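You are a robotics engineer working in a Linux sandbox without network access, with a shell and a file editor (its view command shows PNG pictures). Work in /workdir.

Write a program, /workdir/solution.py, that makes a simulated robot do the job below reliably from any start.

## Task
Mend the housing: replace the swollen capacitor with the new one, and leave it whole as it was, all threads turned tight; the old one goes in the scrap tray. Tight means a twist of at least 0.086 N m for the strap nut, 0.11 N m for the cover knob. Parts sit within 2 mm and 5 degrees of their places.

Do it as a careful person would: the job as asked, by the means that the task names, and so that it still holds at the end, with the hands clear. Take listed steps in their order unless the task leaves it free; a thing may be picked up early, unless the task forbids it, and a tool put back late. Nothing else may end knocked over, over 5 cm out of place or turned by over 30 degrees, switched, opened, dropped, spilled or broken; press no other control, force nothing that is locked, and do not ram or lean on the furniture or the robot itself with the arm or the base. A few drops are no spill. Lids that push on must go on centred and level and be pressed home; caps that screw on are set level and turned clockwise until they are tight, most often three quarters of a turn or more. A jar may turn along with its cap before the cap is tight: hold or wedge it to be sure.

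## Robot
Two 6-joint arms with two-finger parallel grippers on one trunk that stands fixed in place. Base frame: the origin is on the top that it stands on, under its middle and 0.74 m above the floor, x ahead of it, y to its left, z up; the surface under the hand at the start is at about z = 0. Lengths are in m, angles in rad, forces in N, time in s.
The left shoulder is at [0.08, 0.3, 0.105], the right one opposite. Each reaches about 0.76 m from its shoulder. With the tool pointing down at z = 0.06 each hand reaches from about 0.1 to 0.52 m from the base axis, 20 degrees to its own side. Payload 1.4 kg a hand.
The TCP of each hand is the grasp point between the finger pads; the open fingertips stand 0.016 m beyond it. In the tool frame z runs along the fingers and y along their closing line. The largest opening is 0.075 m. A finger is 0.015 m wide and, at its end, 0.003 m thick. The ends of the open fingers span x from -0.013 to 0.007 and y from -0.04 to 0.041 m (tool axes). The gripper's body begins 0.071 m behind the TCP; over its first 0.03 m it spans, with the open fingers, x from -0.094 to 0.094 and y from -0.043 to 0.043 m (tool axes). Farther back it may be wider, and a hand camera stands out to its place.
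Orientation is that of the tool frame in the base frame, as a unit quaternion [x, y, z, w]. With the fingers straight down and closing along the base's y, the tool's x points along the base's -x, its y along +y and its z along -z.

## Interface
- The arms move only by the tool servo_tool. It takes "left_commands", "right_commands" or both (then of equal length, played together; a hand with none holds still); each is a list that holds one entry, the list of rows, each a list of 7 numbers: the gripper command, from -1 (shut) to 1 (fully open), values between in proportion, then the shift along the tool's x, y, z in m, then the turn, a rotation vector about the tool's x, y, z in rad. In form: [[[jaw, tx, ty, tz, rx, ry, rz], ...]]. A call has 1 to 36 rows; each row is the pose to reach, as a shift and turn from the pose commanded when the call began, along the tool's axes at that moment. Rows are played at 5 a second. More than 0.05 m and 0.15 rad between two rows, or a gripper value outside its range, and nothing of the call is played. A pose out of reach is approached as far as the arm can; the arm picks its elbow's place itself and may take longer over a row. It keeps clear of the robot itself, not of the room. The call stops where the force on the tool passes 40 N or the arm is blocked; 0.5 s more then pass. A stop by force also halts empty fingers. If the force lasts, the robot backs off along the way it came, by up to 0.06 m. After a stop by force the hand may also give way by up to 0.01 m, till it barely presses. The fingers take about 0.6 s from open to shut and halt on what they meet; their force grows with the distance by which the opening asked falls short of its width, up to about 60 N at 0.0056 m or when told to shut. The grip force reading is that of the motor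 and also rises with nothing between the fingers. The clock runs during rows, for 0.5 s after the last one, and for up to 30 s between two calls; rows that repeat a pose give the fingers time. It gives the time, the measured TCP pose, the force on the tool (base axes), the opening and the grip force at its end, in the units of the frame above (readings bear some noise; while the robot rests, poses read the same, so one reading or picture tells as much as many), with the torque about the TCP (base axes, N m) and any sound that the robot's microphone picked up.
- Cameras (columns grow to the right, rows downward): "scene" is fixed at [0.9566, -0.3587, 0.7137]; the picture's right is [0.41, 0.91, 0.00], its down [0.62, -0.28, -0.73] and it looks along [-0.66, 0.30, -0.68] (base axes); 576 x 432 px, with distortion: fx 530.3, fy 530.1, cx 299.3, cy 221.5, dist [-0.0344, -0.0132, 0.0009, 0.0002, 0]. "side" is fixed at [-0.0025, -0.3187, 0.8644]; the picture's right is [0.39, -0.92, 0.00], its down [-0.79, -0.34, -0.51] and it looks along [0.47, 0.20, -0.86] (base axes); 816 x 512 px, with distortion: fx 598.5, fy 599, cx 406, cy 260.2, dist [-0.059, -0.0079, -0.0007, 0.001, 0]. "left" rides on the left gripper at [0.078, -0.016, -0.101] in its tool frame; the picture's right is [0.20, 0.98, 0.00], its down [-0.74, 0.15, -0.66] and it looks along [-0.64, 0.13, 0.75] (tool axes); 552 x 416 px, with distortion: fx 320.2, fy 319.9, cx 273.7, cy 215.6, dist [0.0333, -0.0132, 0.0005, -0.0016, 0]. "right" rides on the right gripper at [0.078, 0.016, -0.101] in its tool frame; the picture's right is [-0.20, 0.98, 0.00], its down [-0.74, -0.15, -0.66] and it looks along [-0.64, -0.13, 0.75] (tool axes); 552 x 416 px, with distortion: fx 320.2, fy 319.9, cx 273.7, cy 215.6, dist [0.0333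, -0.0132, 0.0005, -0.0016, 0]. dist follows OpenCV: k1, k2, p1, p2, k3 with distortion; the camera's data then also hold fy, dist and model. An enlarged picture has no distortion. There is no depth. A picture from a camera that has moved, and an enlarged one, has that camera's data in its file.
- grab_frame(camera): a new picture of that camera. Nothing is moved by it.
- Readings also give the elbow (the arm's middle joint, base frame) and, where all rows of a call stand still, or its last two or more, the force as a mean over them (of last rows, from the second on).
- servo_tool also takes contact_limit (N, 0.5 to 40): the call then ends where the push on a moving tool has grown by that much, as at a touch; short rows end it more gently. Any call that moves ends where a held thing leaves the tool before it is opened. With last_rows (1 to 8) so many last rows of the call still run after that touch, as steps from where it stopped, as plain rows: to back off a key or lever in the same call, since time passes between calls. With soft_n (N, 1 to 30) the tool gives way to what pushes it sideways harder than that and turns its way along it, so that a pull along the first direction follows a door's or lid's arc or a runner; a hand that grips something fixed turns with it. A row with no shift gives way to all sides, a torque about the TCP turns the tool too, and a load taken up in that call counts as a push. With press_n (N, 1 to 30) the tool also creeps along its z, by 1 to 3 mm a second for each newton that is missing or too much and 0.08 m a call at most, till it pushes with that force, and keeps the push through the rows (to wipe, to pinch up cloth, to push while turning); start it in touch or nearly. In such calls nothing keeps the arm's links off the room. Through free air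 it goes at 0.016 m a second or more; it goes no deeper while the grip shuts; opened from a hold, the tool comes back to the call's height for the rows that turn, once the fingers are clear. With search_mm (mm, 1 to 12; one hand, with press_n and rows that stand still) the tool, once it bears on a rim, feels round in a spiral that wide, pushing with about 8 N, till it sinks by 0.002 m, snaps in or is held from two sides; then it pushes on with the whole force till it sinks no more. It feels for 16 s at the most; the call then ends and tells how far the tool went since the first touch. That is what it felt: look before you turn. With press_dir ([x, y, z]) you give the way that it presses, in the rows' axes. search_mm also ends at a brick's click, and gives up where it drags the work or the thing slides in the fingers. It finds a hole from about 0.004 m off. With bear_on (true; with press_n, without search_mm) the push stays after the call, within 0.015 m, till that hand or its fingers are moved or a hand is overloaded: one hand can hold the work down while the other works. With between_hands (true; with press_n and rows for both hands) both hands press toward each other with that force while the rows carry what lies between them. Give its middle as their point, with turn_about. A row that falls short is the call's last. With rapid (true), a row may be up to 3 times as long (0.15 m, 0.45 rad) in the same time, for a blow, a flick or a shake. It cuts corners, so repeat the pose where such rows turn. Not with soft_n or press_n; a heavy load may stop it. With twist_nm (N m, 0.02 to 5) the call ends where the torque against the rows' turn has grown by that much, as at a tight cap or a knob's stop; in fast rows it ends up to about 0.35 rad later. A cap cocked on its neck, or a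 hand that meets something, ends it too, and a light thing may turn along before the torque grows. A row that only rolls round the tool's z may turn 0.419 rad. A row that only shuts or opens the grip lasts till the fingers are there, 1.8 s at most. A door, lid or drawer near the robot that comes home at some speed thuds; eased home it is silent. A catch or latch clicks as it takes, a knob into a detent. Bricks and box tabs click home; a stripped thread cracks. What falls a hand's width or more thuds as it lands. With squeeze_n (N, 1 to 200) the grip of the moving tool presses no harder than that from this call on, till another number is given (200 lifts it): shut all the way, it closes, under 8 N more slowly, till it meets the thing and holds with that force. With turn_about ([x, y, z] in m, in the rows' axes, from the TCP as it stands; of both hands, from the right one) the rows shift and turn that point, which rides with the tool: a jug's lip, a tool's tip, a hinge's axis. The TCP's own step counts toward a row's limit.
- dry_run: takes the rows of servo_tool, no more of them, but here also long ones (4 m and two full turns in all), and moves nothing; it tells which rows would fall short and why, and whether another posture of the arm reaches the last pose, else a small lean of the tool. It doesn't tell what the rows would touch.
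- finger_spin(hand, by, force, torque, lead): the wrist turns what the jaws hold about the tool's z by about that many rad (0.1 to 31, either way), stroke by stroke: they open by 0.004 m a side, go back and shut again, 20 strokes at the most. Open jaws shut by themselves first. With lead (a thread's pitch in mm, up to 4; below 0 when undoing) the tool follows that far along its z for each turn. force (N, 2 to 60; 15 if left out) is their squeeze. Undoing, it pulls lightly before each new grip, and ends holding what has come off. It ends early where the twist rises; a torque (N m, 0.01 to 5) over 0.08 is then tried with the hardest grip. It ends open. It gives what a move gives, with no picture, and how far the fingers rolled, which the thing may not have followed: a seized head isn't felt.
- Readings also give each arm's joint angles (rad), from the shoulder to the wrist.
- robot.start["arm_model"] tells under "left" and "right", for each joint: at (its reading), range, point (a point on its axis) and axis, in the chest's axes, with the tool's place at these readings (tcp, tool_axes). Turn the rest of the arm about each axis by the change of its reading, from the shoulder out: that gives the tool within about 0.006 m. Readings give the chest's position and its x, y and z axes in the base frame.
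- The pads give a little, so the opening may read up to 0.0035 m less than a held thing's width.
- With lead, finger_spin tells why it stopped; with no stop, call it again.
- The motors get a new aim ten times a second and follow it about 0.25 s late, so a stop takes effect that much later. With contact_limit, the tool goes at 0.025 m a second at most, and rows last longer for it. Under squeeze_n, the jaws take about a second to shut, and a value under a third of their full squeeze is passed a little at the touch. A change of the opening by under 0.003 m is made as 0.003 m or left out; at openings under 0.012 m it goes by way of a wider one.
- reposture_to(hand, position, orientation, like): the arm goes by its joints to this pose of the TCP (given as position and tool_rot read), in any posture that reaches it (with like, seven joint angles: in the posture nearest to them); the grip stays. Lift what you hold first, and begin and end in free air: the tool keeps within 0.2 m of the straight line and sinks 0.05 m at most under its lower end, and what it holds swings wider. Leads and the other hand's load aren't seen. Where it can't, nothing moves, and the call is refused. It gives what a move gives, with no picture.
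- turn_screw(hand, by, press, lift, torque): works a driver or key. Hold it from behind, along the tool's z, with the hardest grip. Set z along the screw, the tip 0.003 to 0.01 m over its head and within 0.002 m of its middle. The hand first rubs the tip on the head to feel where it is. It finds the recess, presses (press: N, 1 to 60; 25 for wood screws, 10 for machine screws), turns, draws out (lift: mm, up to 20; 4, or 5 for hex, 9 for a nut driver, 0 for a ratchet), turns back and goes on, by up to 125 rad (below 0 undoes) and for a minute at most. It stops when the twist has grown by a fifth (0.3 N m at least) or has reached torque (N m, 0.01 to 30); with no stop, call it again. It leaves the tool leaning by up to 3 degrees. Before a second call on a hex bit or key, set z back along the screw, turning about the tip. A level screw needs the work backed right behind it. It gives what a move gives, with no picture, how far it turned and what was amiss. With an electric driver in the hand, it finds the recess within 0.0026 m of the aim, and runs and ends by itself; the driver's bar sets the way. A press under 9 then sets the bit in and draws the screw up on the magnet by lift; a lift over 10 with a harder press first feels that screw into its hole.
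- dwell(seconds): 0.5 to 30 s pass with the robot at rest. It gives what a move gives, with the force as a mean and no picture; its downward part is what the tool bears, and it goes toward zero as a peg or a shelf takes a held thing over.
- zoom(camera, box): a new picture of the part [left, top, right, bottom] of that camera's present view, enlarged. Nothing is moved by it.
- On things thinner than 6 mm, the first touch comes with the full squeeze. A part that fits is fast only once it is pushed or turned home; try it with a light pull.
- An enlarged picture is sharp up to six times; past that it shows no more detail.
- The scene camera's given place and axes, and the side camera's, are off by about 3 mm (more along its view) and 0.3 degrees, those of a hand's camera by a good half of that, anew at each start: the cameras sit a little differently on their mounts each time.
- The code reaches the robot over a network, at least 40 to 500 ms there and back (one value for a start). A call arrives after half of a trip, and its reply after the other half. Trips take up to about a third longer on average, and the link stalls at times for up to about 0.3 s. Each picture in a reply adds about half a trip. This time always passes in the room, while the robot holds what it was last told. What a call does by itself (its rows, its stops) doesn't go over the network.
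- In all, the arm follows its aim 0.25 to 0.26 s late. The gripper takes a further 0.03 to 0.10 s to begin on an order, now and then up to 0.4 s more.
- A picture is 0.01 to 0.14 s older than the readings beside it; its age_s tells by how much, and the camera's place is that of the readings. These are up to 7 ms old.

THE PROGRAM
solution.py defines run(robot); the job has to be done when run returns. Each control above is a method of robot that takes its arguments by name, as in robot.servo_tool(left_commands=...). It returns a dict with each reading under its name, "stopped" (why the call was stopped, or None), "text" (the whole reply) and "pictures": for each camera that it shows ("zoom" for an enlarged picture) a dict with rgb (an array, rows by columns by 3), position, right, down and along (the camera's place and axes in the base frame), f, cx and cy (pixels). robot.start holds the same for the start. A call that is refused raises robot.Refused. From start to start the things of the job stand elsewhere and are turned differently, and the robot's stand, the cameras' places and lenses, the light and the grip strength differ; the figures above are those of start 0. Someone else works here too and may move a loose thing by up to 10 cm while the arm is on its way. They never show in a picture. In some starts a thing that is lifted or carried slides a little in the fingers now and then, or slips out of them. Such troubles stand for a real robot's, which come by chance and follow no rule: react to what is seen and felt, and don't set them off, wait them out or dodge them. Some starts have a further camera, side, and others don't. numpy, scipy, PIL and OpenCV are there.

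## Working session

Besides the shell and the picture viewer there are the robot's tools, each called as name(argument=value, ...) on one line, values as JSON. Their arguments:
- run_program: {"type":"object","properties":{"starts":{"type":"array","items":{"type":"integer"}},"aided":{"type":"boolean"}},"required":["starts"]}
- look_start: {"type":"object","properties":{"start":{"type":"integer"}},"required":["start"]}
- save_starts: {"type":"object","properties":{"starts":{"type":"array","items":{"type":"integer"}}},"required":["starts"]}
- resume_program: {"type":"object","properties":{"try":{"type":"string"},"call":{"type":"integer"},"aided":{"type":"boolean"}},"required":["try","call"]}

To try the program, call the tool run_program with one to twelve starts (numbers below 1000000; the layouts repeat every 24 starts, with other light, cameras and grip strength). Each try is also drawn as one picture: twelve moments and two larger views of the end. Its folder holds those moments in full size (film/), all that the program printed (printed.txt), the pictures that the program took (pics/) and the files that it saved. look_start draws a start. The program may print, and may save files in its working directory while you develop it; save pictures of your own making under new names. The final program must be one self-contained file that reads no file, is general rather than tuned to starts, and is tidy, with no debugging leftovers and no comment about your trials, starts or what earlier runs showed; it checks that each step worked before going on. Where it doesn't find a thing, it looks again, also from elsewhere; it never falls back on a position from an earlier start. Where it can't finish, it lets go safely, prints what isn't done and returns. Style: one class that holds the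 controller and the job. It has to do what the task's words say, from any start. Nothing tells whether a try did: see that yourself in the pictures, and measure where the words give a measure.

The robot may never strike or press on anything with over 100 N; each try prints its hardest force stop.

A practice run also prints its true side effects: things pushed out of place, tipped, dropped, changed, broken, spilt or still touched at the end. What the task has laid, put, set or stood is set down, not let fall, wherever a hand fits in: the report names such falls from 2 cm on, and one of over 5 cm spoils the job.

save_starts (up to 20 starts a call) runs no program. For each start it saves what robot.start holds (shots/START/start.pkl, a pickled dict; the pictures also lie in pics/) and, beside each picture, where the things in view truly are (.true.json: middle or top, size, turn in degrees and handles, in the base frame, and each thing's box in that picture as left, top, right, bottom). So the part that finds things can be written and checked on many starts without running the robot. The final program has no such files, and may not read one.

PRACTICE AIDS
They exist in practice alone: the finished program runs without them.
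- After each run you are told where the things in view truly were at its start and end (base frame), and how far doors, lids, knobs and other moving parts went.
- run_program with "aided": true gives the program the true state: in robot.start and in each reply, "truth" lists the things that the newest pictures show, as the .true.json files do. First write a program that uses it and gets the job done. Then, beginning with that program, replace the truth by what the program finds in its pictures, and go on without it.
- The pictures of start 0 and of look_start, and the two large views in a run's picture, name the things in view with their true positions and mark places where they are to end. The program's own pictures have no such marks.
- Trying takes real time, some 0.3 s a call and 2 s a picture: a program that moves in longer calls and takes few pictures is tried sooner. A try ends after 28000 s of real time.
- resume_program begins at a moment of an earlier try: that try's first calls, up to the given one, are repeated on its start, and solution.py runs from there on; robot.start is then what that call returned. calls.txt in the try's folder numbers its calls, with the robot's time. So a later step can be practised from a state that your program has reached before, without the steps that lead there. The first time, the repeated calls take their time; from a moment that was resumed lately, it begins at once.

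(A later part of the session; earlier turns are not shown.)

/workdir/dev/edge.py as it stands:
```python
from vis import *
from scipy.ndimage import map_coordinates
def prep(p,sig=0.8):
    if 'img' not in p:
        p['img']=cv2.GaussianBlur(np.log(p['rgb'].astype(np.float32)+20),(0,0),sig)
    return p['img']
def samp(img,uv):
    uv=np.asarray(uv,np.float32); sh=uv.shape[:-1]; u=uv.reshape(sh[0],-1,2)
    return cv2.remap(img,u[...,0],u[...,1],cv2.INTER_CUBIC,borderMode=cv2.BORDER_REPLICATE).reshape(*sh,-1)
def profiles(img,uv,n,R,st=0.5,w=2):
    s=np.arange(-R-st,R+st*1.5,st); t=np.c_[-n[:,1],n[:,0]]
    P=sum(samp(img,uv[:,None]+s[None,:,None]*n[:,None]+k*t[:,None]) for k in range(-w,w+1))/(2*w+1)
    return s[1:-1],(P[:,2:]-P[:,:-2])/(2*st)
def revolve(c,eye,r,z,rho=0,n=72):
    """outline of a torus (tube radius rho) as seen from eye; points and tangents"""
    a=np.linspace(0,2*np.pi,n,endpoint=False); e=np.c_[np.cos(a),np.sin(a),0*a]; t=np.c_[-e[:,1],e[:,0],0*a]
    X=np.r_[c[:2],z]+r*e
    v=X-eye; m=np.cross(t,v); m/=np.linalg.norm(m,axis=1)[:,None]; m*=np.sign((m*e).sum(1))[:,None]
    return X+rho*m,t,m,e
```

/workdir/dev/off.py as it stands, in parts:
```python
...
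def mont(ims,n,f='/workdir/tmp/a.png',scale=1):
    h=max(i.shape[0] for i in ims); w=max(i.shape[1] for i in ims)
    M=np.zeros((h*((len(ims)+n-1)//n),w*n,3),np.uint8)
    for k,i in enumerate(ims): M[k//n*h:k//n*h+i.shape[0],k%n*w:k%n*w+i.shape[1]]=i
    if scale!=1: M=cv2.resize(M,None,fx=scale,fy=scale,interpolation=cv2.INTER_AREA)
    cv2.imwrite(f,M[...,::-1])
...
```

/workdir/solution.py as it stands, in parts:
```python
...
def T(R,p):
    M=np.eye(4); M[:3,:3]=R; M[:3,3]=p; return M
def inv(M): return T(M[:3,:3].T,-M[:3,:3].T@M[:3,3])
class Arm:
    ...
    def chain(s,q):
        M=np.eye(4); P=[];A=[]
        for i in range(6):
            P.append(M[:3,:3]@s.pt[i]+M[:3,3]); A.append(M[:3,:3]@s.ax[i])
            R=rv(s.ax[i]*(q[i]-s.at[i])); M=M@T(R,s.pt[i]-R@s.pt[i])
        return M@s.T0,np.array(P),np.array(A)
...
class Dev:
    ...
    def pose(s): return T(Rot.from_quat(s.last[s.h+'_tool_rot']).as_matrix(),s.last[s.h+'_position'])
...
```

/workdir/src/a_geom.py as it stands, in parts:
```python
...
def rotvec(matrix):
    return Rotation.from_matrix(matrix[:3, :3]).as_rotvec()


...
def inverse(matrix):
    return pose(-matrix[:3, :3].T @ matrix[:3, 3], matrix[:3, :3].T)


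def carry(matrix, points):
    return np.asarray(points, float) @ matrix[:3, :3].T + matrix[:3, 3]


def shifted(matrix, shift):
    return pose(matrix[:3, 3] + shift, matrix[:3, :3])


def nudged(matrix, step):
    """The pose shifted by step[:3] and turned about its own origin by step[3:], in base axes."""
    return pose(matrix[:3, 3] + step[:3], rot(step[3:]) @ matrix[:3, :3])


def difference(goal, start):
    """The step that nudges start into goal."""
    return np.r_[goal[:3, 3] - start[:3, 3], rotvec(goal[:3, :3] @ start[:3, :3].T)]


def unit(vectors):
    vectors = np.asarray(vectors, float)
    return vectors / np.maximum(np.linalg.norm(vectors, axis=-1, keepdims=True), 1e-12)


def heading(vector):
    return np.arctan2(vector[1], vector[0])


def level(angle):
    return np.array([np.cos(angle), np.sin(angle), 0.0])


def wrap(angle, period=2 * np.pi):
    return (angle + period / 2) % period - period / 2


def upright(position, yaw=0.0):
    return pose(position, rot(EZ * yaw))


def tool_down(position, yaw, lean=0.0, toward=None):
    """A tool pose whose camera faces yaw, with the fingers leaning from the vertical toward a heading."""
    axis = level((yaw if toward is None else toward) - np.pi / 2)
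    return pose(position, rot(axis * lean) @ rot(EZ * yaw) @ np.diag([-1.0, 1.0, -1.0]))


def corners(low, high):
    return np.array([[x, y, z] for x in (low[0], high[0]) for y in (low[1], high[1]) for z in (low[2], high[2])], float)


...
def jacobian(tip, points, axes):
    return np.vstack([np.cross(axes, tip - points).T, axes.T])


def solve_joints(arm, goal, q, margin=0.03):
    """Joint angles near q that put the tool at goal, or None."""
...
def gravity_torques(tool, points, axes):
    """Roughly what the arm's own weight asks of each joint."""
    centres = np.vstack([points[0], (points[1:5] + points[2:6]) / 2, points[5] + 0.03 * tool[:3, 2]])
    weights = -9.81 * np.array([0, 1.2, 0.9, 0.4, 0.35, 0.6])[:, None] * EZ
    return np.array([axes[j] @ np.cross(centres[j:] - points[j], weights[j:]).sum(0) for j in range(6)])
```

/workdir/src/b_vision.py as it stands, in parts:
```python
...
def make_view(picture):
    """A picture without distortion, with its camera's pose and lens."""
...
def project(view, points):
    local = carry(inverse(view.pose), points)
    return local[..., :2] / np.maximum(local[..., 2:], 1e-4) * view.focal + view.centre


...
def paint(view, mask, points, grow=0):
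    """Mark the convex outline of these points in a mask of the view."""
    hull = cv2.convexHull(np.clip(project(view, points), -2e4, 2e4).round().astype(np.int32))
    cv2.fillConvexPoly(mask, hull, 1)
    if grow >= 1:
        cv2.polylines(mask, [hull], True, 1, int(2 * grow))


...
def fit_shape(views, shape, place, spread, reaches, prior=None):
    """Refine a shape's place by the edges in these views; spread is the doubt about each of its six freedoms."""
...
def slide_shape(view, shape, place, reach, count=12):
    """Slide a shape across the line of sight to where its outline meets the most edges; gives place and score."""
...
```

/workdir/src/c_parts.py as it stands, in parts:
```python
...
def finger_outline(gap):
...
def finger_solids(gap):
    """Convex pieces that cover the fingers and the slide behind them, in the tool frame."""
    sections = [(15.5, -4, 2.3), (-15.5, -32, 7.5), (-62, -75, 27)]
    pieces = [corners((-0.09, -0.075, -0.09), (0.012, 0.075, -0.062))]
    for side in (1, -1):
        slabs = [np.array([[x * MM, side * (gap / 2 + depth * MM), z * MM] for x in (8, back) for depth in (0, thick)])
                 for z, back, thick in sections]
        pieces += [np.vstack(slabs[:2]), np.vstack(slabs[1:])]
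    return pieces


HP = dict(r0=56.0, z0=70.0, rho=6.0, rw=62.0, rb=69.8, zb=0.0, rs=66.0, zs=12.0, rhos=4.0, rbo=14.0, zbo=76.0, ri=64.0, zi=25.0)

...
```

View /workdir/tmp/a.png

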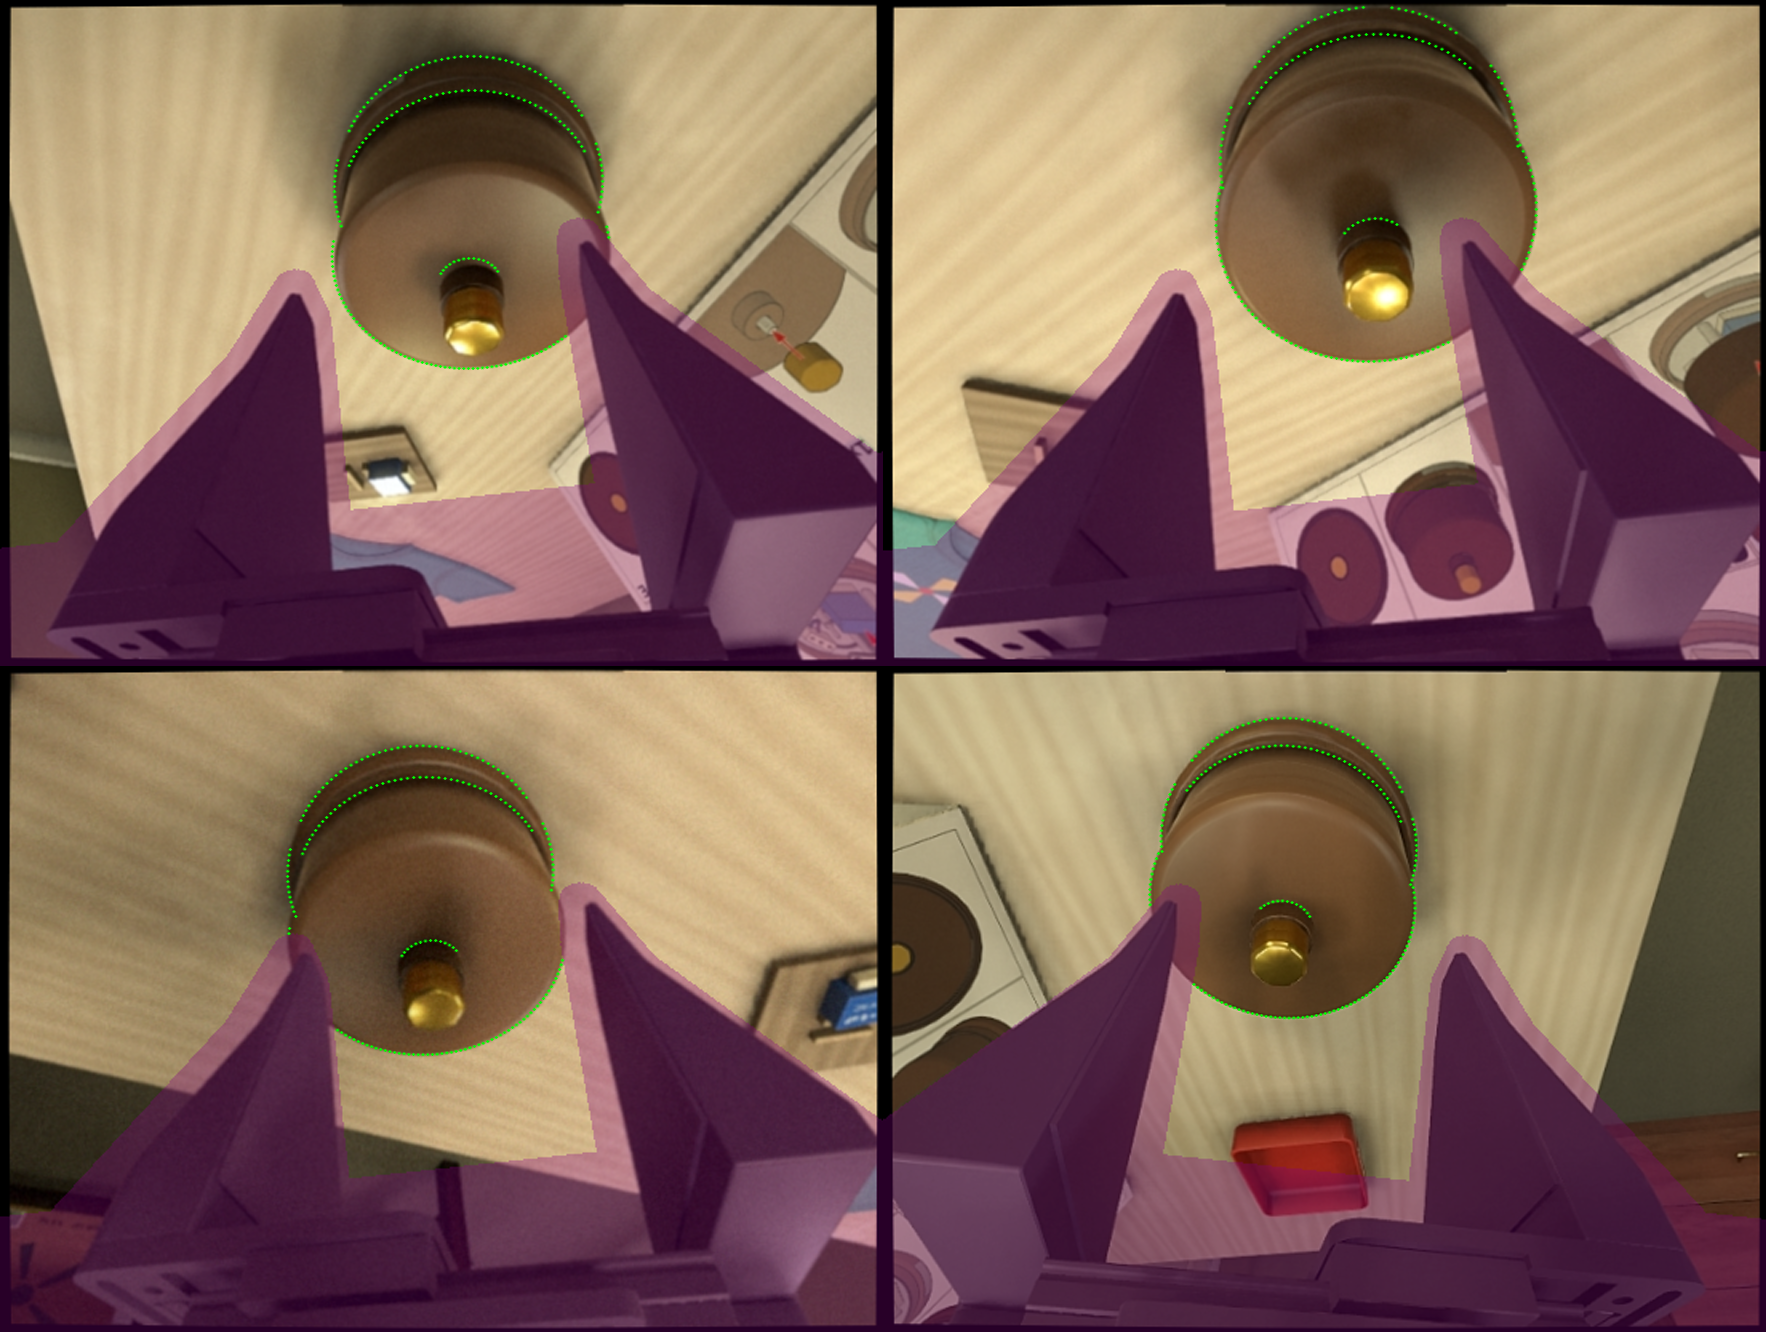

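```bash
cd /workdir && cat tmp/o9.py; sed -n 1,30p runs/006_start16/printed.txt | cut -c1-400; sed -n 1,12p runs/006_start16/calls.txt | cut -c1-200
```

```text
import sys; sys.path.insert(0,'dev')
from edge import *
res=pickle.load(open('tmp/leaf.pkl','rb'))
src=open('tmp/o8.py').read(); exec(src[src.index('def grav'):src.index('for run')])
for run,d in res.items():
    h=d['h']; a=Arm(d['start'],h); V=[v for v in d['views'] if v['n']>=25]
    L=pickle.load(open(f'runs/{run}/log.pkl','rb'))['log']; ts=[l['rd']['t'] for l in L]; Q=np.array([l['rd'][h+'_joint angles'] for l in L])[:,J]
    for v in V:
        v['q']=np.array(v['rd'][h+'_joint angles'])[J]; v['M']=T(Rot.from_quat(v['rd'][h+'_tool_rot']).as_matrix(),v['rd'][h+'_position']); v['g']=grav(a,v['q'])
        i=ts.index(v['rd']['t']); v['dq']=v['q']-(Q[i-1] if i else a.at)
        M,P,A=a.chain(v['q']); v['Jm']=np.vstack([np.cross(A,M[:3,3]-P).T,A.T]); v['tau']=v['Jm'].T@np.r_[v['rd'][h+'_wrist_force'],v['rd'][h+'_wrist_torque']]
    E0=inv(V[0]['M'])@V[0]['C0']
    for name,feat in (('none',lambda v:0*v['q']),('dir',lambda v:np.tanh(v['dq']/0.01)),('tau',lambda v:v['tau']),('signg',lambda v:np.tanh(v['g']/0.05))):
        def pred(x,v):
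            dq=x[:6]+x[16:22]*v['g']*0.1+x[22:28]*feat(v)
            return a.fk(v['q']+dq)@inv(a.fk(v['q']))@v['C0']@T(rv(x[28:31]),E0[:3,:3].T@x[6:9])
        def leaf(x): return d['ML']@T(rv(x[12:15]),x[9:12])
        def f(x):
            r=[]
            for v in V:
                Cl=inv(d['ML'])@v['C']; D=inv(leaf(x)@Cl)@pred(x,v); e=np.r_[D[:3,3],lg(D[:3,:3])]
                cov=np.linalg.inv(v['info'])+np.diag([.0003**2]*3+[.001**2]*3)
                r.append(np.linalg.solve(np.linalg.cholesky(cov),e))
            sig=np.r_[[.1]*6,[.003]*3,[.01]*3,[.01]*3,1,[.3]*6,[.02]*6,[.003]*3]
            return np.r_[np.concatenate(r),x/sig]
        x=np.zeros(31)
        for it in range(2):
            r=f(x); Jm=np.array([(f(x+1e-6*e)-r)/1e-6 for e in np.eye(31)]).T; x-=np.linalg.lstsq(Jm,r,rcond=None)[0]
        E=[];JE=[]
        for v in V:
            A_=leaf(x)@inv(d['ML'])@v['C']@inv(E0); B_=pred(x,v)@inv(E0); D=inv(A_)@B_; E.append(np.r_[D[:3,3]*1000,np.degrees(lg(D[:3,:3]))])
            JE.append(np.degrees(np.linalg.solve(v['Jm'],np.r_[(A_-B_)[:3,3],lg(A_[:3,:3]@B_[:3,:3].T)])))
        print(run,name,len(V),'cost %.0f'%(f(x)**2).sum(),'rms',np.round(np.std(E,0),2),'joint',np.round(np.std(JE,0),2),'coef',np.round(np.degrees(x[22:28]),2))
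        if name=='dir': print('    off',np.round(np.degrees(x[:6]),2),'eye',np.round(x[6:9]*1000,1),'leaf',np.round(x[9:12]*1000,1),np.round(np.degrees(x[12:15]),2),'flex deg/Nm',np.round(np.degrees(x[16:22]*.1),2))
 t 26.2 p [0.3755, -0.1369, 0.1056] F [-0.1, -0.1, -0.9] Tq [0.01, 0.02, 0.03] gap 0.0408 0.0 stop None []
grip t 28.3 p [0.3746, -0.1359, 0.1078] F [-0.6, -1.1, 0.3] Tq [0.07, 0.08, -0.03] gap 0.0241 15.0 stop None []
spin t 94.8 p [0.3729, -0.1387, 0.0987] F [0.2, -0.1, -0.8] Tq [0.03, 0.04, 0.01] gap 0.075 0.1 stop None ['fingers rolled: -1.78', 'strokes: 4']
{'name': 'cover knob', 'centre': [0.376, -0.137, 0.097], 'size': [0.025, 0.025, 0.018], 'yaw': 83.0, 'tilt': 0, 'foot_top_z': [0.088, 0.106]}
{'name': 'cover knob', 'centre': [0.376, -0.137, 0.097], 'size': [0.025, 0.025, 0.018], 'yaw': 83.0, 'tilt': 0, 'foot_top_z': [0.088, 0.106]} {'name': 'brown switch housing', 'centre': [0.376, -0.137, 0.049], 'size': [0.14, 0.14, 0.097], 'yaw': -17.0, 'tilt': 0, 'foot_top_z': [0.0, 0.097]}
spin t 163.7 p [0.3705, -0.1372, 0.0944] F [0.3, 0.8, 0.2] Tq [-0.02, -0.04, -0.06] gap 0.075 0.0 stop None ['fingers rolled: -0.052', 'strokes: 3']
{'name': 'cover knob', 'centre': [0.376, -0.137, 0.097], 'size': [0.025, 0.025, 0.018], 'yaw': 83.0, 'tilt': 0, 'foot_top_z': [0.088, 0.106]}
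{'name': 'cover knob', 'centre': [0.376, -0.137, 0.097], 'size': [0.025, 0.025, 0.018], 'yaw': 83.0, 'tilt': 0, 'foot_top_z': [0.088, 0.106]} {'name': 'brown switch housing', 'centre': [0.376, -0.137, 0.049], 'size': [0.14, 0.14, 0.097], 'yaw': -17.0, 'tilt': 0, 'foot_top_z': [0.0, 0.097]}
spin t 234.8 p [0.3674, -0.1388, 0.0951] F [-0.4, -0.7, 0.8] Tq [-0.09, -0.01, -0.09] gap 0.0747 0.0 stop None ['fingers rolled: -0.052', 'strokes: 3']
{'name': 'cover knob', 'centre': [0.376, -0.137, 0.097], 'size': [0.025, 0.025, 0.018], 'yaw': 82.0, 'tilt': 0, 'foot_top_z': [0.088, 0.106]}
{'name': 'cover knob', 'centre': [0.376, -0.137, 0.097], 'size': [0.025, 0.025, 0.018], 'yaw': 82.0, 'tilt': 0, 'foot_top_z': [0.088, 0.106]} {'name': 'brown switch housing', 'centre': [0.376, -0.137, 0.049], 'size': [0.14, 0.14, 0.097], 'yaw': -17.0, 'tilt': 0, 'foot_top_z': [0.0, 0.097]}
spin t 312.5 p [0.3568, -0.1328, 0.0928] F [0.2, -0.1, 1.4] Tq [-0.02, 0.0, -0.01] gap 0.0 21.0 stop the grip shut on nothing ['fingers rolled: -0.035', 'strokes: 2', 'stopped: the grip shut on nothing']
{'name': 'cover knob', 'centre': [0.376, -0.137, 0.097], 'size': [0.025, 0.025, 0.018], 'yaw': 81.0, 'tilt': 0, 'foot_top_z': [0.088, 0.106]}
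{'name': 'cover knob', 'centre': [0.376, -0.137, 0.097], 'size': [0.025, 0.025, 0.018], 'yaw': 81.0, 'tilt': 0, 'foot_top_z': [0.088, 0.106]} {'name': 'brown switch housing', 'centre': [0.376, -0.137, 0.049], 'size': [0.14, 0.14, 0.097], 'yaw': -17.0, 'tilt': 0, 'foot_top_z': [0.0, 0.097]}
1 0.9 s servo_tool
2 6.4 s servo_tool
3 7.2 s servo_tool
4 7.2 s grab_frame
5 7.3 s zoom
6 8.6 s servo_tool
7 8.6 s grab_frame
8 8.7 s zoom
9 11.9 s servo_tool
10 12.0 s zoom
11 13.2 s servo_tool
12 13.2 s zoom
```

```bash
cd /workdir && python3 -c "
import pickle
L=pickle.load(open('runs/009_start4/log.pkl','rb'))['log']
for l in L[:2]:
    print({k:v for k,v in l['pic'].items() if k!='rgb'})
print({k:v for k,v in L[0]['rd'].items() if k.startswith('left')})
"
```

```text
{'position': array([0.3722, 0.2413, 0.1358]), 'right': array([ 3.914e-01,  9.202e-01, -2.000e-04]), 'down': array([ 0.697 , -0.2963,  0.6529]), 'along': array([ 0.6009, -0.2556, -0.7574]), 'f': 320.2, 'cx': 273.7, 'cy': 215.6, 'fy': 319.9, 'dist': array([ 0.0333, -0.0132,  0.0005, -0.0016,  0.    ]), 'model': 'radial', 'age_s': 0.027}
{'position': array([0.3722, 0.2413, 0.1358]), 'right': array([ 3.914e-01,  9.202e-01, -2.000e-04]), 'down': array([ 0.697 , -0.2963,  0.6529]), 'along': array([ 0.6009, -0.2556, -0.7574]), 'f': 643.9, 'cx': 270.8, 'cy': 223.8, 'age_s': 0.044}
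{'left_position': [0.4456, 0.2109, 0.0343], 'left_tool_rot': [0.299, 0.954, 0.0, -0.003], 'left_wrist_force': [-0.1, 0.4, 0.3], 'left_mean force': [0.56, -0.26, 0.19], 'left_wrist_torque': [0.01, 0.02, -0.01], 'left_finger_gap': 0.075, 'left_grip_force': 0.1, 'left_joint angles': [0.265, 0.691, 0.0, 1.257, 1.199, 1.571, -0.342], 'left_elbow': [0.242, 0.2509, 0.3091]}
```

```bash
cd /workdir && python3 - <<'E'
s=open('src/c_parts.py').read()
s=s.replace("HP = dict(r0=56.0, z0=70.0, rho=6.0, rw=62.0, rb=69.8, zb=0.0, rs=66.0, zs=12.0, rhos=4.0, rbo=14.0, zbo=76.0, ri=64.0, zi=25.0)","HP = dict(r0=55.19, z0=69.13, rho=7.0, rb=70.0, zb=0.3, rs=66.2, zs=10.66, rhos=4.37, rbo=14.0, zbo=76.0, ri=64.9, zi=26.9)")
s=s.replace("corners((-0.09, -0.075, -0.09), (0.012, 0.075, -0.062))","corners((-0.09, -0.075, -0.09), (-0.005, 0.075, -0.068))")
open('src/c_parts.py','w').write(s)
E
cat > src/e_control.py <<'E'


# ------------------------------------------------------------------ the job

class Unfinished(Exception):
    """A step could not be done."""


# What the readings miss, and where the housing stands: joint offsets, joint flex per N m, play of the base joint,
# shift and turn of the hand's camera, and the housing's x, y and yaw.
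FIX_GUESS = np.r_[np.zeros(6), np.array([0.05, 0.12, 0.3, 1.1, -0.12]) * DEG, np.zeros(9)]
FIX_DOUBT = np.r_[np.array([1.5, 1.5, 1.5, 2, 2, 3, 0.03, 0.05, 0.1, 0.3, 0.05]) * DEG, [0.3 * MM] * 3, [0.15 * DEG] * 3, 4 * MM, 4 * MM, 3]


class Job:
    def __init__(self, robot):
        self.robot = robot
        self.reading = robot.start
        self.arms = {side: self.read_arm(side) for side in ("left", "right")}
        self.arm = self.arms["right"]
        self.sightings = []

    # -------------------------------------------------------------- readings

    def read_arm(self, side):
        start = self.robot.start
        model = start["arm_model"][side]
        chest = pose(start["chest position"], np.array(start["chest axes"], float).T)
        limits = np.array(model["range"])[JOINTS]
        tool = pose(model["tcp"], Rotation.from_matrix(np.array(model["tool_axes"]).T).as_matrix())
        arm = SimpleNamespace(side=side, at=np.array(model["at"])[JOINTS], low=limits[:, 0], high=limits[:, 1],
                              points=carry(chest, np.array(model["point"])[JOINTS]), tool=chest @ tool,
                              axes=unit(np.array(model["axis"])[JOINTS]) @ chest[:3, :3].T,
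                              jaw=1.0, sense=0.0, guess=FIX_GUESS.copy(), fix=FIX_GUESS.copy())
        arm.mount = inverse(self.read_pose(arm)) @ make_view(start["pictures"][side]).pose
        return arm

    def value(self, name, arm=None):
        return np.asarray(self.reading[f"{(arm or self.arm).side}_{name}"], float)

    def joints(self, arm=None):
        return self.value("joint angles", arm)[JOINTS]

    def gap(self):
        return float(self.value("finger_gap"))

    def read_pose(self, arm=None):
        arm = arm or self.arm
        return pose(self.value("position", arm), chain(arm, self.joints(arm))[0][:3, :3])

    def bending(self, q, sense):
        """How the first eleven corrections act on the joint angles."""
        torques = gravity_torques(*chain(self.arm, q))
        return np.c_[np.eye(6), np.diag(torques)[:, 1:5], np.eye(6)[0] * sense]

    def true_pose(self, q, read=None, sense=None):
        bend = self.bending(q, self.arm.sense if sense is None else sense)
        tool = chain(self.arm, q + bend @ self.arm.fix[:11])[0]
        return tool if read is None else tool @ inverse(chain(self.arm, q)[0]) @ read

    def tool(self):
        """Where the hand truly is, as far as is known."""
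        return self.true_pose(self.joints(), self.read_pose())

    def camera_mount(self):
        return nudged(self.arm.mount, self.arm.fix[11:17])

    def housing(self):
        x, y, yaw = self.arm.fix[17:]
        return upright((x, y, 0), yaw)

    def joints_for(self, goal, near=None, margin=0.03):
        """The joint readings at which the hand truly is at goal, or None."""
        arm = self.arm
        q = self.joints() if near is None else near
        for _ in range(2):
            error = self.bending(q, arm.sense) @ arm.fix[:11]
            true_arm = SimpleNamespace(**{**vars(arm), "at": arm.at - error})
            q = solve_joints(true_arm, goal, q, margin)
            if q is None:
                break
        return q

    # -------------------------------------------------------------- looking

    def look(self, point=None, radius=None):
        """A view from the hand, enlarged to this radius round a point if one is given, with the fingers masked."""
        side = self.arm.side
        if point is None:
            picture = self.robot.grab_frame(camera=side)["pictures"][side]
        else:
            lens = make_view(self.robot.start["pictures"][side])
            lens.pose = self.tool() @ self.camera_mount()
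            picture = self.enlarge(side, lens, point, radius)
        view = make_view(picture)
        view.q, view.sense, view.gap = self.joints(), self.arm.sense, self.gap()
        view.read = view.pose @ inverse(self.arm.mount)
        self.place_view(view)
        for solid in finger_solids(view.gap):
            paint(view, view.blind, carry(view.tool, solid), 0.011 * view.focal[0])
        return view

    def enlarge(self, camera, lens, point, radius):
        half = max(radius * lens.focal[0] / np.linalg.norm(point - lens.pose[:3, 3]), lens.size[1] / 12)
        half = np.minimum(half * lens.size / lens.size[1], lens.size / 2)
        middle = np.clip(project(lens, point), half, lens.size - half)
        box = [int(round(value)) for value in np.r_[middle - half, middle + half]]
        return self.robot.zoom(camera=camera, box=box)["pictures"]["zoom"]

    def place_view(self, view):
        view.tool = self.true_pose(view.q, view.read, view.sense)
        view.pose = view.tool @ self.camera_mount()

    def find_camera(self):
        """Find from the outline of the open fingers where the camera sits on the hand."""
        view = self.look(self.tool()[:3, 3], 0.045)
        view.pose, view.blind = self.arm.mount, np.zeros_like(view.blind)
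        shape = finger_outline(view.gap)
        place, _ = slide_shape(view, shape, np.eye(4), 5 * MM)
        fit = fit_shape([view], shape, place, np.r_[[3 * MM] * 3, [1e-5] * 3], np.array([2, 1, 0.6, 0.5]) * MM, np.eye(4))
        if fit.support > 0.6:
            self.arm.guess[11:14] = self.arm.fix[11:14] = -fit.place[:3, 3]
        return fit.support > 0.6

    def note_housing(self, view, fit, round_only):
        """Take a sighting of the housing into the arm's corrections."""
        turn = np.kron(np.eye(2), view.pose[:3, :3])
        self.sightings.append(SimpleNamespace(q=view.q, sense=view.sense, read=view.read, round_only=round_only,
                                              seen=inverse(view.pose) @ fit.place, information=turn.T @ fit.information @ turn))
        self.calibrate(view.q)
        self.place_view(view)

    def calibrate(self, near):
        """Fit the corrections to all sightings, trusting most the recent ones from postures like this one."""
        arm = self.arm
        for _ in range(3):
            normal = np.diag(1 / FIX_DOUBT ** 2)
            target = normal @ (arm.guess - arm.fix)
            housing = self.housing()
            for age, sighting in enumerate(self.sightings[::-1][:60]):
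                bend = self.bending(sighting.q, sighting.sense)
                tool, points, axes = chain(arm, sighting.q + bend @ arm.fix[:11])
                tool = tool @ inverse(chain(arm, sighting.q)[0]) @ sighting.read
                camera = tool @ self.camera_mount()
                place = camera @ sighting.seen
                if sighting.round_only:
                    place = place @ upright((0, 0, 0), heading(place[:3, :3].T @ housing[:3, 0]))
                by_joints = jacobian(place[:3, 3], points, axes)
                by_turn = jacobian(place[:3, 3], camera[:3, 3], tool[:3, :3].T)
                rates = np.c_[by_joints @ bend, np.r_[tool[:3, :3], np.zeros((3, 3))], by_turn, -np.eye(6)[:, [0, 1, 5]]]
                turn = np.kron(np.eye(2), camera[:3, :3])
                spread = np.linalg.inv(turn @ sighting.information @ turn.T + 1e-3 * np.eye(6))
                slack = (0.01 + min(0.09, 0.3 * np.abs(sighting.q - near).max() + 0.02 * age)) * DEG
                weight = np.linalg.inv(spread + by_joints @ by_joints.T * slack ** 2 + np.diag([0.1 * MM] * 3 + [0.1 * DEG] * 3) ** 2)
                error = difference(housing, place)
                sighting.misfit = error @ weight @ error
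                weight /= 1 + sighting.misfit / 60
                normal += rates.T @ weight @ rates
                target += rates.T @ weight @ error
            arm.fix += np.linalg.solve(normal, target)

    # -------------------------------------------------------------- moving

    def command(self, rows, **options):
        before = self.joints()
        self.reading = self.robot.servo_tool(**{f"{self.arm.side}_commands": [rows]}, **options)
        swing = self.joints()[0] - before[0]
        self.arm.sense = float(np.clip(self.arm.sense + swing / 0.003, -1, 1))
        return self.reading["stopped"]

    def play(self, path, **options):
        """Move through these joint readings; gives the reason if the move is cut short."""
        poses = [chain(self.arm, q)[0] for q in path]
        while poses:
            origin = inverse(self.read_pose())
            steps, last = [], np.eye(4)
            while poses and len(steps) < 32:
                goal = origin @ poses.pop(0)
                step = difference(goal, last)
                count = int(max(np.linalg.norm(step[:3]) / 0.045, np.linalg.norm(step[3:]) / 0.14)) + 1
                steps += [nudged(last, step * (k + 1) / count) for k in range(count)]
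                last = goal
                if np.linalg.norm(rotvec(goal)) > 2.7:
                    break
            stopped = self.command([[self.arm.jaw, *step[:3, 3].tolist(), *rotvec(step).tolist()] for step in steps], **options)
            if stopped:
                return stopped
        return None

    def straight(self, goal, pace=0.03, start=None, near=None):
        """Joint readings along a straight line to goal, or None where the arm cannot follow it."""
        start = self.tool() if start is None else start
        step = difference(goal, start)
        count = int(max(np.linalg.norm(step[:3]) / pace, np.linalg.norm(step[3:]) / min(0.13, 20 * pace))) + 1
        path = []
        for k in range(count):
            near = self.joints_for(nudged(start, step * (k + 1) / count), near, 0.005)
            if near is None:
                return None
            path.append(near)
        return path

    def slide(self, goal, pace=0.03, **options):
        path = self.straight(goal, pace)
        if path is None:
            raise Unfinished("a place is out of the arm's reach")
        return self.play(path, **options)

    def settle(self, goal, tolerance=0.5 * MM, tries=4):
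        """Creep to goal until the hand rests within tolerance of it."""
        for _ in range(tries):
            error = difference(goal, self.tool())
            if np.linalg.norm(error[:3]) + 0.03 * np.linalg.norm(error[3:]) < tolerance:
                break
            self.slide(goal)

    def sweep(self, q0, q1):
        """Joint readings in even steps from one posture to another."""
        fine = [chain(self.arm, q0 + (q1 - q0) * share)[0] for share in np.linspace(0, 1, 9)]
        steps = np.array([difference(b, a) for a, b in zip(fine, fine[1:])])
        length = max(np.linalg.norm(steps[:, :3], axis=1).max() / 0.04, np.linalg.norm(steps[:, 3:], axis=1).max() / 0.13)
        count = int(max(8 * length, np.abs(q1 - q0).max() / 0.16)) + 1
        return [q0 + (q1 - q0) * (k + 1) / count for k in range(count)]

    def set_jaw(self, opening=None, squeeze=None):
        """Open the fingers to this width, or shut them with this force."""
        self.arm.jaw = -1.0 if opening is None else float(np.clip(opening / 0.0375 - 1, -1, 1))
        self.command([[self.arm.jaw, 0, 0, 0, 0, 0, 0]], **({} if squeeze is None else {"squeeze_n": squeeze}))
        return self.gap()
E
cat > dev/mix.py <<'E'


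# ---- development only
import pickle
np.set_printoptions(precision=2, suppress=True, linewidth=170)
def thing(r,name):
    for t in r.get('truth') or []:
        if t['name']==name: return t
class Dev(Job):
    def __init__(s,robot):
        s.views=[]; s.calls=[]; s.truth={}; s.tag=''
        if 'arm_model' not in robot.start:
            s.resumed=robot.start
        super().__init__(robot)
    def look(s,*a,**k):
        v=super().look(*a,**k); v.tag=s.tag; v.n=len(s.views); v.t=s.reading['t']; s.views.append(v); return v
    def command(s,rows,**o):
        r=super().command(rows,**o)
        s.calls.append(dict(rows=rows,o=o,tag=s.tag,rd={k:v for k,v in s.reading.items() if k not in('pictures',)}))
        return r
    def peek(s,*names,cam='scene'):
        r=s.robot.grab_frame(camera=cam)
        for t in r.get('truth') or []: s.truth[t['name']]=t
        for n in names:
            t=thing(r,n); print('   truth',n,t and (t['centre'],t['yaw'],t['tilt']))
        return r
    def show(s,tag=''):
        r=s.reading;h=s.arm.side; T=inverse(s.housing())@s.tool()
        print(tag,'t',r['t'],'p',T[:3,3]*1000,'F',r[h+'_wrist_force'],'Tq',r[h+'_wrist_torque'],'gap',r[h+'_finger_gap'],r[h+'_grip_force'],'stop',r['stopped'],[l for l in r['text'].split('\n') if not l.startswith(('left_','right_','chest','t:','right joints','left joints','stopped'))])
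    def save(s):
        V=[]
        for v in s.views:
            d={k:x for k,x in vars(v).items() if k not in('image','slopes')}; V.append(d)
        pickle.dump(dict(views=V,calls=s.calls,arm=s.arm,sightings=s.sightings,truth=s.truth),open('log.pkl','wb'))
E
cat >> dev/off.py <<'E'
def load(run):
    d=pickle.load(open(glob.glob(f'/workdir/runs/{run}/log.pkl')[0],'rb')); V=[]
    for x in d['views']:
        v=SimpleNamespace(**x); v.image=cv2.GaussianBlur(np.log(v.rgb.astype(np.float32)+16),(0,0),0.9); V.append(v)
    d['views']=V; return SimpleNamespace(**d)
def label(im,t):
    im=np.ascontiguousarray(im).copy(); cv2.putText(im,str(t),(4,18),0,0.6,(0,255,255),2); return im
E
cat > dev/exp6.py <<'E'
class Exp(Dev):
    def sight_closed(s,reach=0.004):
        H=s.housing(); v=s.look(H[:3,3]+[0,0,0.05],0.085)
        P,sc=slide_shape(v,closed_outline,H,reach)
        f=fit_shape([v],closed_outline,P,np.r_[[.01]*3,.04,.04,.04],np.array([4,3,2,1,1])*MM)
        print('sight',round(f.support,2),f.count,difference(f.place,H)*[1e3,1e3,1e3,57,57,57])
        if f.support>.5: s.note_housing(v,f,True)
    def travel(s,G):
        q=s.joints_for(G); 
        if q is None: print('unreachable',G[:3,3]); return False
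        s.play(s.sweep(s.joints(),q)); return True
    def stroke(s,c,yaw0,yaw1,rise=0,**o):
        n=int(abs(yaw1-yaw0)/0.13)+1; q=None; path=[]
        for k in range(n):
            q=s.joints_for(tool_down(c+EZ*rise*(k+1)/n,yaw0+(yaw1-yaw0)*(k+1)/n),q); path.append(q)
        return s.play(path,**o)
    def begin(s):
        H=np.array(thing(s.robot.start,'brown switch housing')['centre']); H[2]=0
        s.arm=s.arms['right' if H[1]<0 else 'left']; s.arm.guess[17:19]=s.arm.fix[17:19]=H[:2]
        s.az=az=heading(s.arm.points[0]-H)
        s.slide(shifted(s.tool(),[0,0,0.028])); print('cam',s.find_camera(),s.arm.fix[11:14]*1000)
        s.tag='calib'
        for k,(dy,lean,z) in enumerate(((0,.15,.16),(1.1,.1,.15),(-1.1,.1,.15),(0,0,.135))):
            s.travel(tool_down(s.housing()[:3,3]+[0,0,z]+0.02*level(az+np.pi+dy),az+np.pi+dy,lean,az+np.pi)); s.sight_closed(.02 if k<2 else .008)
        print('fix',s.arm.fix[:11]/DEG,s.arm.fix[11:14]*1000,s.arm.fix[17:19]*1000,[round(x.misfit,1) for x in s.sightings])
        s.az=az+np.pi
def run(robot):
    s=Exp(robot)
    try:
        s.begin(); az=s.az; c=s.housing()[:3,3]+[0,0,0.108]
        s.set_jaw(0.04); s.tag='knob'
        s.travel(tool_down(c+[0,0,.025],az-1.3)); s.slide(tool_down(c,az-1.3),.01); s.settle(tool_down(c,az-1.3)); s.show('at'); s.look(c,.03)
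        for i in range(8):
            s.set_jaw(squeeze=20); s.show('grip')
            s.stroke(c,az-1.3,az+1.3); s.show('turned'); s.peek('cover knob'); s.look(c,.03)
            s.slide(shifted(s.tool(),[0,0,.005]),.002); s.show('pull'); s.peek('cover knob')
            if s.truth['cover knob']['centre'][2]>0.101 and s.tool()[2,3]>c[2]+.003:
                s.slide(shifted(s.tool(),[0,0,.012]),.004); s.show('lift'); s.peek('cover knob'); s.look(c,.03); break
            s.slide(tool_down(c,az+1.3)); s.set_jaw(0.04)
            s.stroke(c,az+1.3,az-1.3); s.settle(tool_down(c,az-1.3))
    finally: s.save()
E
cat > mk.sh <<'E'
#!/bin/bash
# mk.sh dev files... -> solution.py
cd /workdir; cat src/[a-z]_*.py "$@" > solution.py; python3 -m py_compile solution.py && echo ok
E
chmod +x mk.sh; ./mk.sh dev/mix.py dev/exp6.py
```

```text
ok
```

run_program(starts=[16], aided=true)

```text
start 16: the program crashed; ended at 0 s after 0 calls; force stops 0; side effects: none; picture: runs/010_start16/film.png
truly, at the start (base frame, m): brown switch housing middle [0.376, -0.137, 0.049], turned -17.0 degrees; housing cover middle [0.376, -0.137, 0.052], turned -17.0 degrees; new capacitor middle [0.67, -0.077, 0.021], turned 40.0 degrees; cover knob middle [0.376, -0.137, 0.097], turned -17.0 degrees; scrap top [0.13, -0.075, 0.004], turned -9.0 degrees; switch housing leaflet middle [0.406, 0.135, 0.133], turned 8.0 degrees; scrap tray middle [0.13, -0.075, 0.015], turned -9.0 degrees; spares board middle [0.692, -0.102, 0.01], turned 36.0 degrees
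truly, at the end (base frame, m): brown switch housing middle [0.376, -0.137, 0.049], turned -17.0 degrees; housing cover middle [0.376, -0.137, 0.052], turned -17.0 degrees; new capacitor middle [0.67, -0.077, 0.021], turned 40.0 degrees; cover knob middle [0.376, -0.137, 0.097], turned -17.0 degrees; scrap top [0.13, -0.075, 0.004], turned -9.0 degrees; switch housing leaflet middle [0.406, 0.135, 0.133], turned 8.0 degrees; scrap tray middle [0.13, -0.075, 0.015], turned -9.0 degrees; spares board middle [0.692, -0.102, 0.01], turned 36.0 degrees
Traceback (most recent call last):
  File "solution.py", line 651, in run
    s.begin(); az=s.az; c=s.housing()[:3,3]+[0,0,0.108]
    ~~~~~~~^^
  File "solution.py", line 642, in begin
    s.slide(shifted(s.tool(),[0,0,0.028])); print('cam',s.find_camera(),s.arm.fix[11:14]*1000)
    ~~~~~~~^^^^^^^^^^^^^^^^^^^^^^^^^^^^^^^
  File "solution.py", line 564, in slide
    raise Unfinished("a place is out of the arm's reach")
<run_path>.Unfinished: a place is out of the arm's reach
```

```bash
cd /workdir && python3 - <<'E'
s=open('src/e_control.py').read()
s=s.replace('''    # -------------------------------------------------------------- looking
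''','''    def outward(self, point):
        return heading(point - self.arm.points[0])

    def steepest(self, point, yaw=None, least=0.0):
        """The most upright pose in which the hand comfortably reaches a point, or None."""
        out = self.outward(point)
        for lean in np.arange(least, 1.2, 0.05):
            goal = tool_down(point, out if yaw is None else yaw, lean, out)
            if self.joints_for(goal, self.posture_toward(point), 0.05) is not None:
                return goal
        return None

    def posture_toward(self, point):
        """An ordinary posture turned toward a point, to begin a search from."""
        q = self.arm.at.copy()
        q[0] += self.arm.axes[0, 2] * wrap(self.outward(point) - self.outward(self.arm.tool[:3, 3]))
        return q

    # -------------------------------------------------------------- looking
''')
open('src/e_control.py','w').write(s)
s=open('dev/exp6.py').read()
s=s.replace("s.slide(shifted(s.tool(),[0,0,0.028]))","s.slide(s.steepest(s.tool()[:3,3]+[0,0,0.04]))")
s=s.replace("s.travel(tool_down(s.housing()[:3,3]+[0,0,z]+0.02*level(az+np.pi+dy),az+np.pi+dy,lean,az+np.pi))","s.travel(s.steepest(s.housing()[:3,3]+[0,0,z]+0.02*level(az+np.pi+dy),az+np.pi+dy))")
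open('dev/exp6.py','w').write(s)
E
./mk.sh dev/mix.py dev/exp6.py
```

```text
ok
```

run_program(starts=[16], aided=true)

```text
start 16: the program ran to its end; ended at 162 s after 119 calls; force stops 0; side effects: none; picture: runs/011_start16/film.png
truly, at the start (base frame, m): brown switch housing middle [0.376, -0.137, 0.049], turned -17.0 degrees; housing cover middle [0.376, -0.137, 0.052], turned -17.0 degrees; new capacitor middle [0.67, -0.077, 0.021], turned 40.0 degrees; cover knob middle [0.376, -0.137, 0.097], turned -17.0 degrees; scrap top [0.13, -0.075, 0.004], turned -9.0 degrees; switch housing leaflet middle [0.406, 0.135, 0.133], turned 8.0 degrees; scrap tray middle [0.13, -0.075, 0.015], turned -9.0 degrees; spares board middle [0.692, -0.102, 0.01], turned 36.0 degrees
truly, at the end (base frame, m): brown switch housing middle [0.376, -0.137, 0.049], turned -17.0 degrees; housing cover middle [0.376, -0.137, 0.052], turned -17.0 degrees; new capacitor middle [0.67, -0.077, 0.021], turned 40.0 degrees; cover knob middle [0.376, -0.137, 0.101], turned 87.0 degrees; scrap top [0.13, -0.075, 0.004], turned -9.0 degrees; switch housing leaflet middle [0.406, 0.135, 0.133], turned 8.0 degrees; scrap tray middle [0.13, -0.075, 0.015], turned -9.0 degrees; spares board middle [0.692, -0.102, 0.01], turned 36.0 degrees
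 0.56   1.21 109.06] F [0.3, 1.7, 3.8] Tq [0.08, -0.12, -0.08] gap 0.0244 16.4 stop None []
   truth cover knob ([0.376, -0.137, 0.099], 66.0, 0)
pull t 63.4 p [  0.85   0.88 109.35] F [-1.0, 0.0, -1.9] Tq [0.06, -0.12, 0.0] gap 0.0244 16.7 stop None []
   truth cover knob ([0.376, -0.137, 0.099], 67.0, 0)
grip t 73.5 p [  0.2    0.27 107.98] F [1.0, 0.7, 0.2] Tq [-0.02, 0.04, -0.01] gap 0.0244 16.3 stop None []
turned t 78.5 p [  1.05   2.23 108.93] F [4.3, 3.3, 1.5] Tq [-0.1, 0.07, -0.02] gap 0.0243 16.2 stop None []
   truth cover knob ([0.376, -0.137, 0.099], -146.0, 0)
pull t 80.0 p [  1.62   1.47 109.13] F [-1.5, -0.2, -2.4] Tq [-0.02, -0.05, 0.0] gap 0.0243 16.3 stop None []
   truth cover knob ([0.376, -0.137, 0.099], -145.0, 0)
grip t 92.0 p [  0.14   0.15 106.72] F [-0.2, -0.2, 0.1] Tq [0.08, -0.08, -0.02] gap 0.0243 15.6 stop None []
turned t 97.4 p [  1.01   0.99 107.47] F [-1.9, -0.8, 0.7] Tq [-0.09, 0.03, -0.04] gap 0.0241 16.3 stop None []
   truth cover knob ([0.376, -0.137, 0.1], 0.0, 0)
pull t 98.7 p [  1.33   0.55 107.86] F [-2.1, -2.5, -4.9] Tq [-0.04, -0.18, -0.02] gap 0.0241 16.1 stop None []
   truth cover knob ([0.376, -0.137, 0.1], 0.0, 0)
grip t 110.5 p [  0.1    0.19 107.52] F [3.3, 0.1, 0.5] Tq [-0.05, 0.03, 0.0] gap 0.024 16.6 stop None []
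turned t 115.3 p [  0.58   1.43 107.96] F [0.3, 0.6, 2.0] Tq [-0.01, -0.24, -0.07] gap 0.024 16.3 stop None []
   truth cover knob ([0.376, -0.137, 0.1], 147.0, 0)
pull t 116.7 p [  1.06   1.33 108.07] F [-4.6, -2.9, -3.6] Tq [0.01, -0.17, -0.03] gap 0.024 15.9 stop None []
   truth cover knob ([0.376, -0.137, 0.1], 147.0, 0)
grip t 128.3 p [  0.11   0.47 108.29] F [-1.3, -1.7, 0.2] Tq [-0.03, 0.01, 0.02] gap 0.0238 17.1 stop None []
turned t 133.1 p [  0.5    1.35 108.86] F [-2.2, -1.9, -0.5] Tq [0.04, -0.31, -0.04] gap 0.024 17.0 stop None []
   truth cover knob ([0.376, -0.137, 0.101], -63.0, 0)
pull t 134.4 p [  1.47   0.96 109.25] F [-3.8, -2.6, -4.5] Tq [0.07, -0.23, 0.0] gap 0.0238 16.9 stop None []
   truth cover knob ([0.376, -0.137, 0.101], -63.0, 0)
grip t 146.1 p [  0.23   0.45 107.82] F [-0.9, -0.6, -0.3] Tq [0.01, -0.03, 0.04] gap 0.024 16.4 stop None []
turned t 150.9 p [  0.96   1.62 108.68] F [1.0, 1.2, 1.9] Tq [-0.02, -0.19, -0.02] gap 0.024 16.9 stop None []
   truth cover knob ([0.376, -0.137, 0.101], 86.0, 0)
pull t 152.3 p [  1.66   1.43 108.88] F [-1.1, -1.4, -2.8] Tq [-0.05, -0.1, -0.03] gap 0.024 16.9 stop None []
   truth cover knob ([0.376, -0.137, 0.101], 86.0, 0)
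```

```bash
cd /workdir && head -22 runs/011_start16/printed.txt | cut -c1-250; cat > tmp/s.py <<'E'
exec(open('dev/off.py').read())
d=load(sys.argv[1]); ids=[int(x) for x in sys.argv[4:]] or range(len(d.views))
mont([label(d.views[i].rgb,f'{i} {d.views[i].tag}') for i in ids],int(sys.argv[2]),scale=float(sys.argv[3]))
E
python3 tmp/s.py 011_start16 4 0.6 0 1 2 3 4 5 6 13
```

```text
cam True [-1.45 -0.23  1.42]
sight 0.99 90 [-5.12  4.35 -5.37  0.93  1.64  0.01]
sight 1.0 98 [-4.18 -1.32  0.64  0.02 -0.16 -0.  ]
sight 0.96 112 [ 1.5  -0.53  0.41  0.71  0.57  0.  ]
sight 1.0 108 [-0.17  0.83  0.33 -0.13  0.18 -0.  ]
fix [ 0.45 -0.83 -0.04  0.09  0.95 -3.21  0.05  0.12  0.31  1.11 -0.16] [-1.16 -0.28  1.42] [ 373.85 -138.79] [np.float64(5.7), np.float64(2.5), np.float64(2.8), np.float64(0.3)]
at t 19.4 p [ -0.13   0.22 107.78] F [-0.8, -0.3, -1.0] Tq [0.02, 0.03, 0.02] gap 0.04 0.1 stop None []
grip t 21.2 p [  0.12   0.27 107.31] F [-2.2, -0.6, 0.0] Tq [0.08, -0.05, 0.06] gap 0.0244 16.3 stop None []
turned t 26.0 p [  0.74   1.11 107.96] F [1.4, 0.6, 1.3] Tq [0.03, -0.15, -0.04] gap 0.0244 17.0 stop None []
   truth cover knob ([0.376, -0.137, 0.098], 130.0, 0)
pull t 27.4 p [  0.96   1.07 108.16] F [1.3, 1.0, -0.2] Tq [0.09, -0.17, -0.05] gap 0.0244 16.5 stop None []
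   truth cover knob ([0.376, -0.137, 0.098], 130.0, 0)
grip t 39.0 p [ -0.01   1.13 108.31] F [0.9, 0.8, 1.3] Tq [0.03, -0.01, 0.0] gap 0.0244 16.2 stop None []
turned t 43.8 p [  0.39   0.26 108.94] F [0.6, 0.3, 2.2] Tq [-0.03, -0.21, -0.07] gap 0.0244 16.6 stop None []
   truth cover knob ([0.376, -0.137, 0.098], -81.0, 0)
pull t 45.1 p [  0.98   0.24 109.24] F [-3.1, -2.0, -3.0] Tq [0.0, -0.17, -0.02] gap 0.0244 16.4 stop None []
   truth cover knob ([0.376, -0.137, 0.098], -81.0, 0)
grip t 56.8 p [  0.26   0.47 108.6 ] F [-0.9, -0.6, 0.5] Tq [-0.04, 0.01, -0.02] gap 0.0244 16.2 stop None []
turned t 61.6 p [  0.56   1.21 109.06] F [0.3, 1.7, 3.8] Tq [0.08, -0.12, -0.08] gap 0.0244 16.4 stop None []
   truth cover knob ([0.376, -0.137, 0.099], 66.0, 0)
pull t 63.4 p [  0.85   0.88 109.35] F [-1.0, 0.0, -1.9] Tq [0.06, -0.12, 0.0] gap 0.0244 16.7 stop None []
   truth cover knob ([0.376, -0.137, 0.099], 67.0, 0)
```

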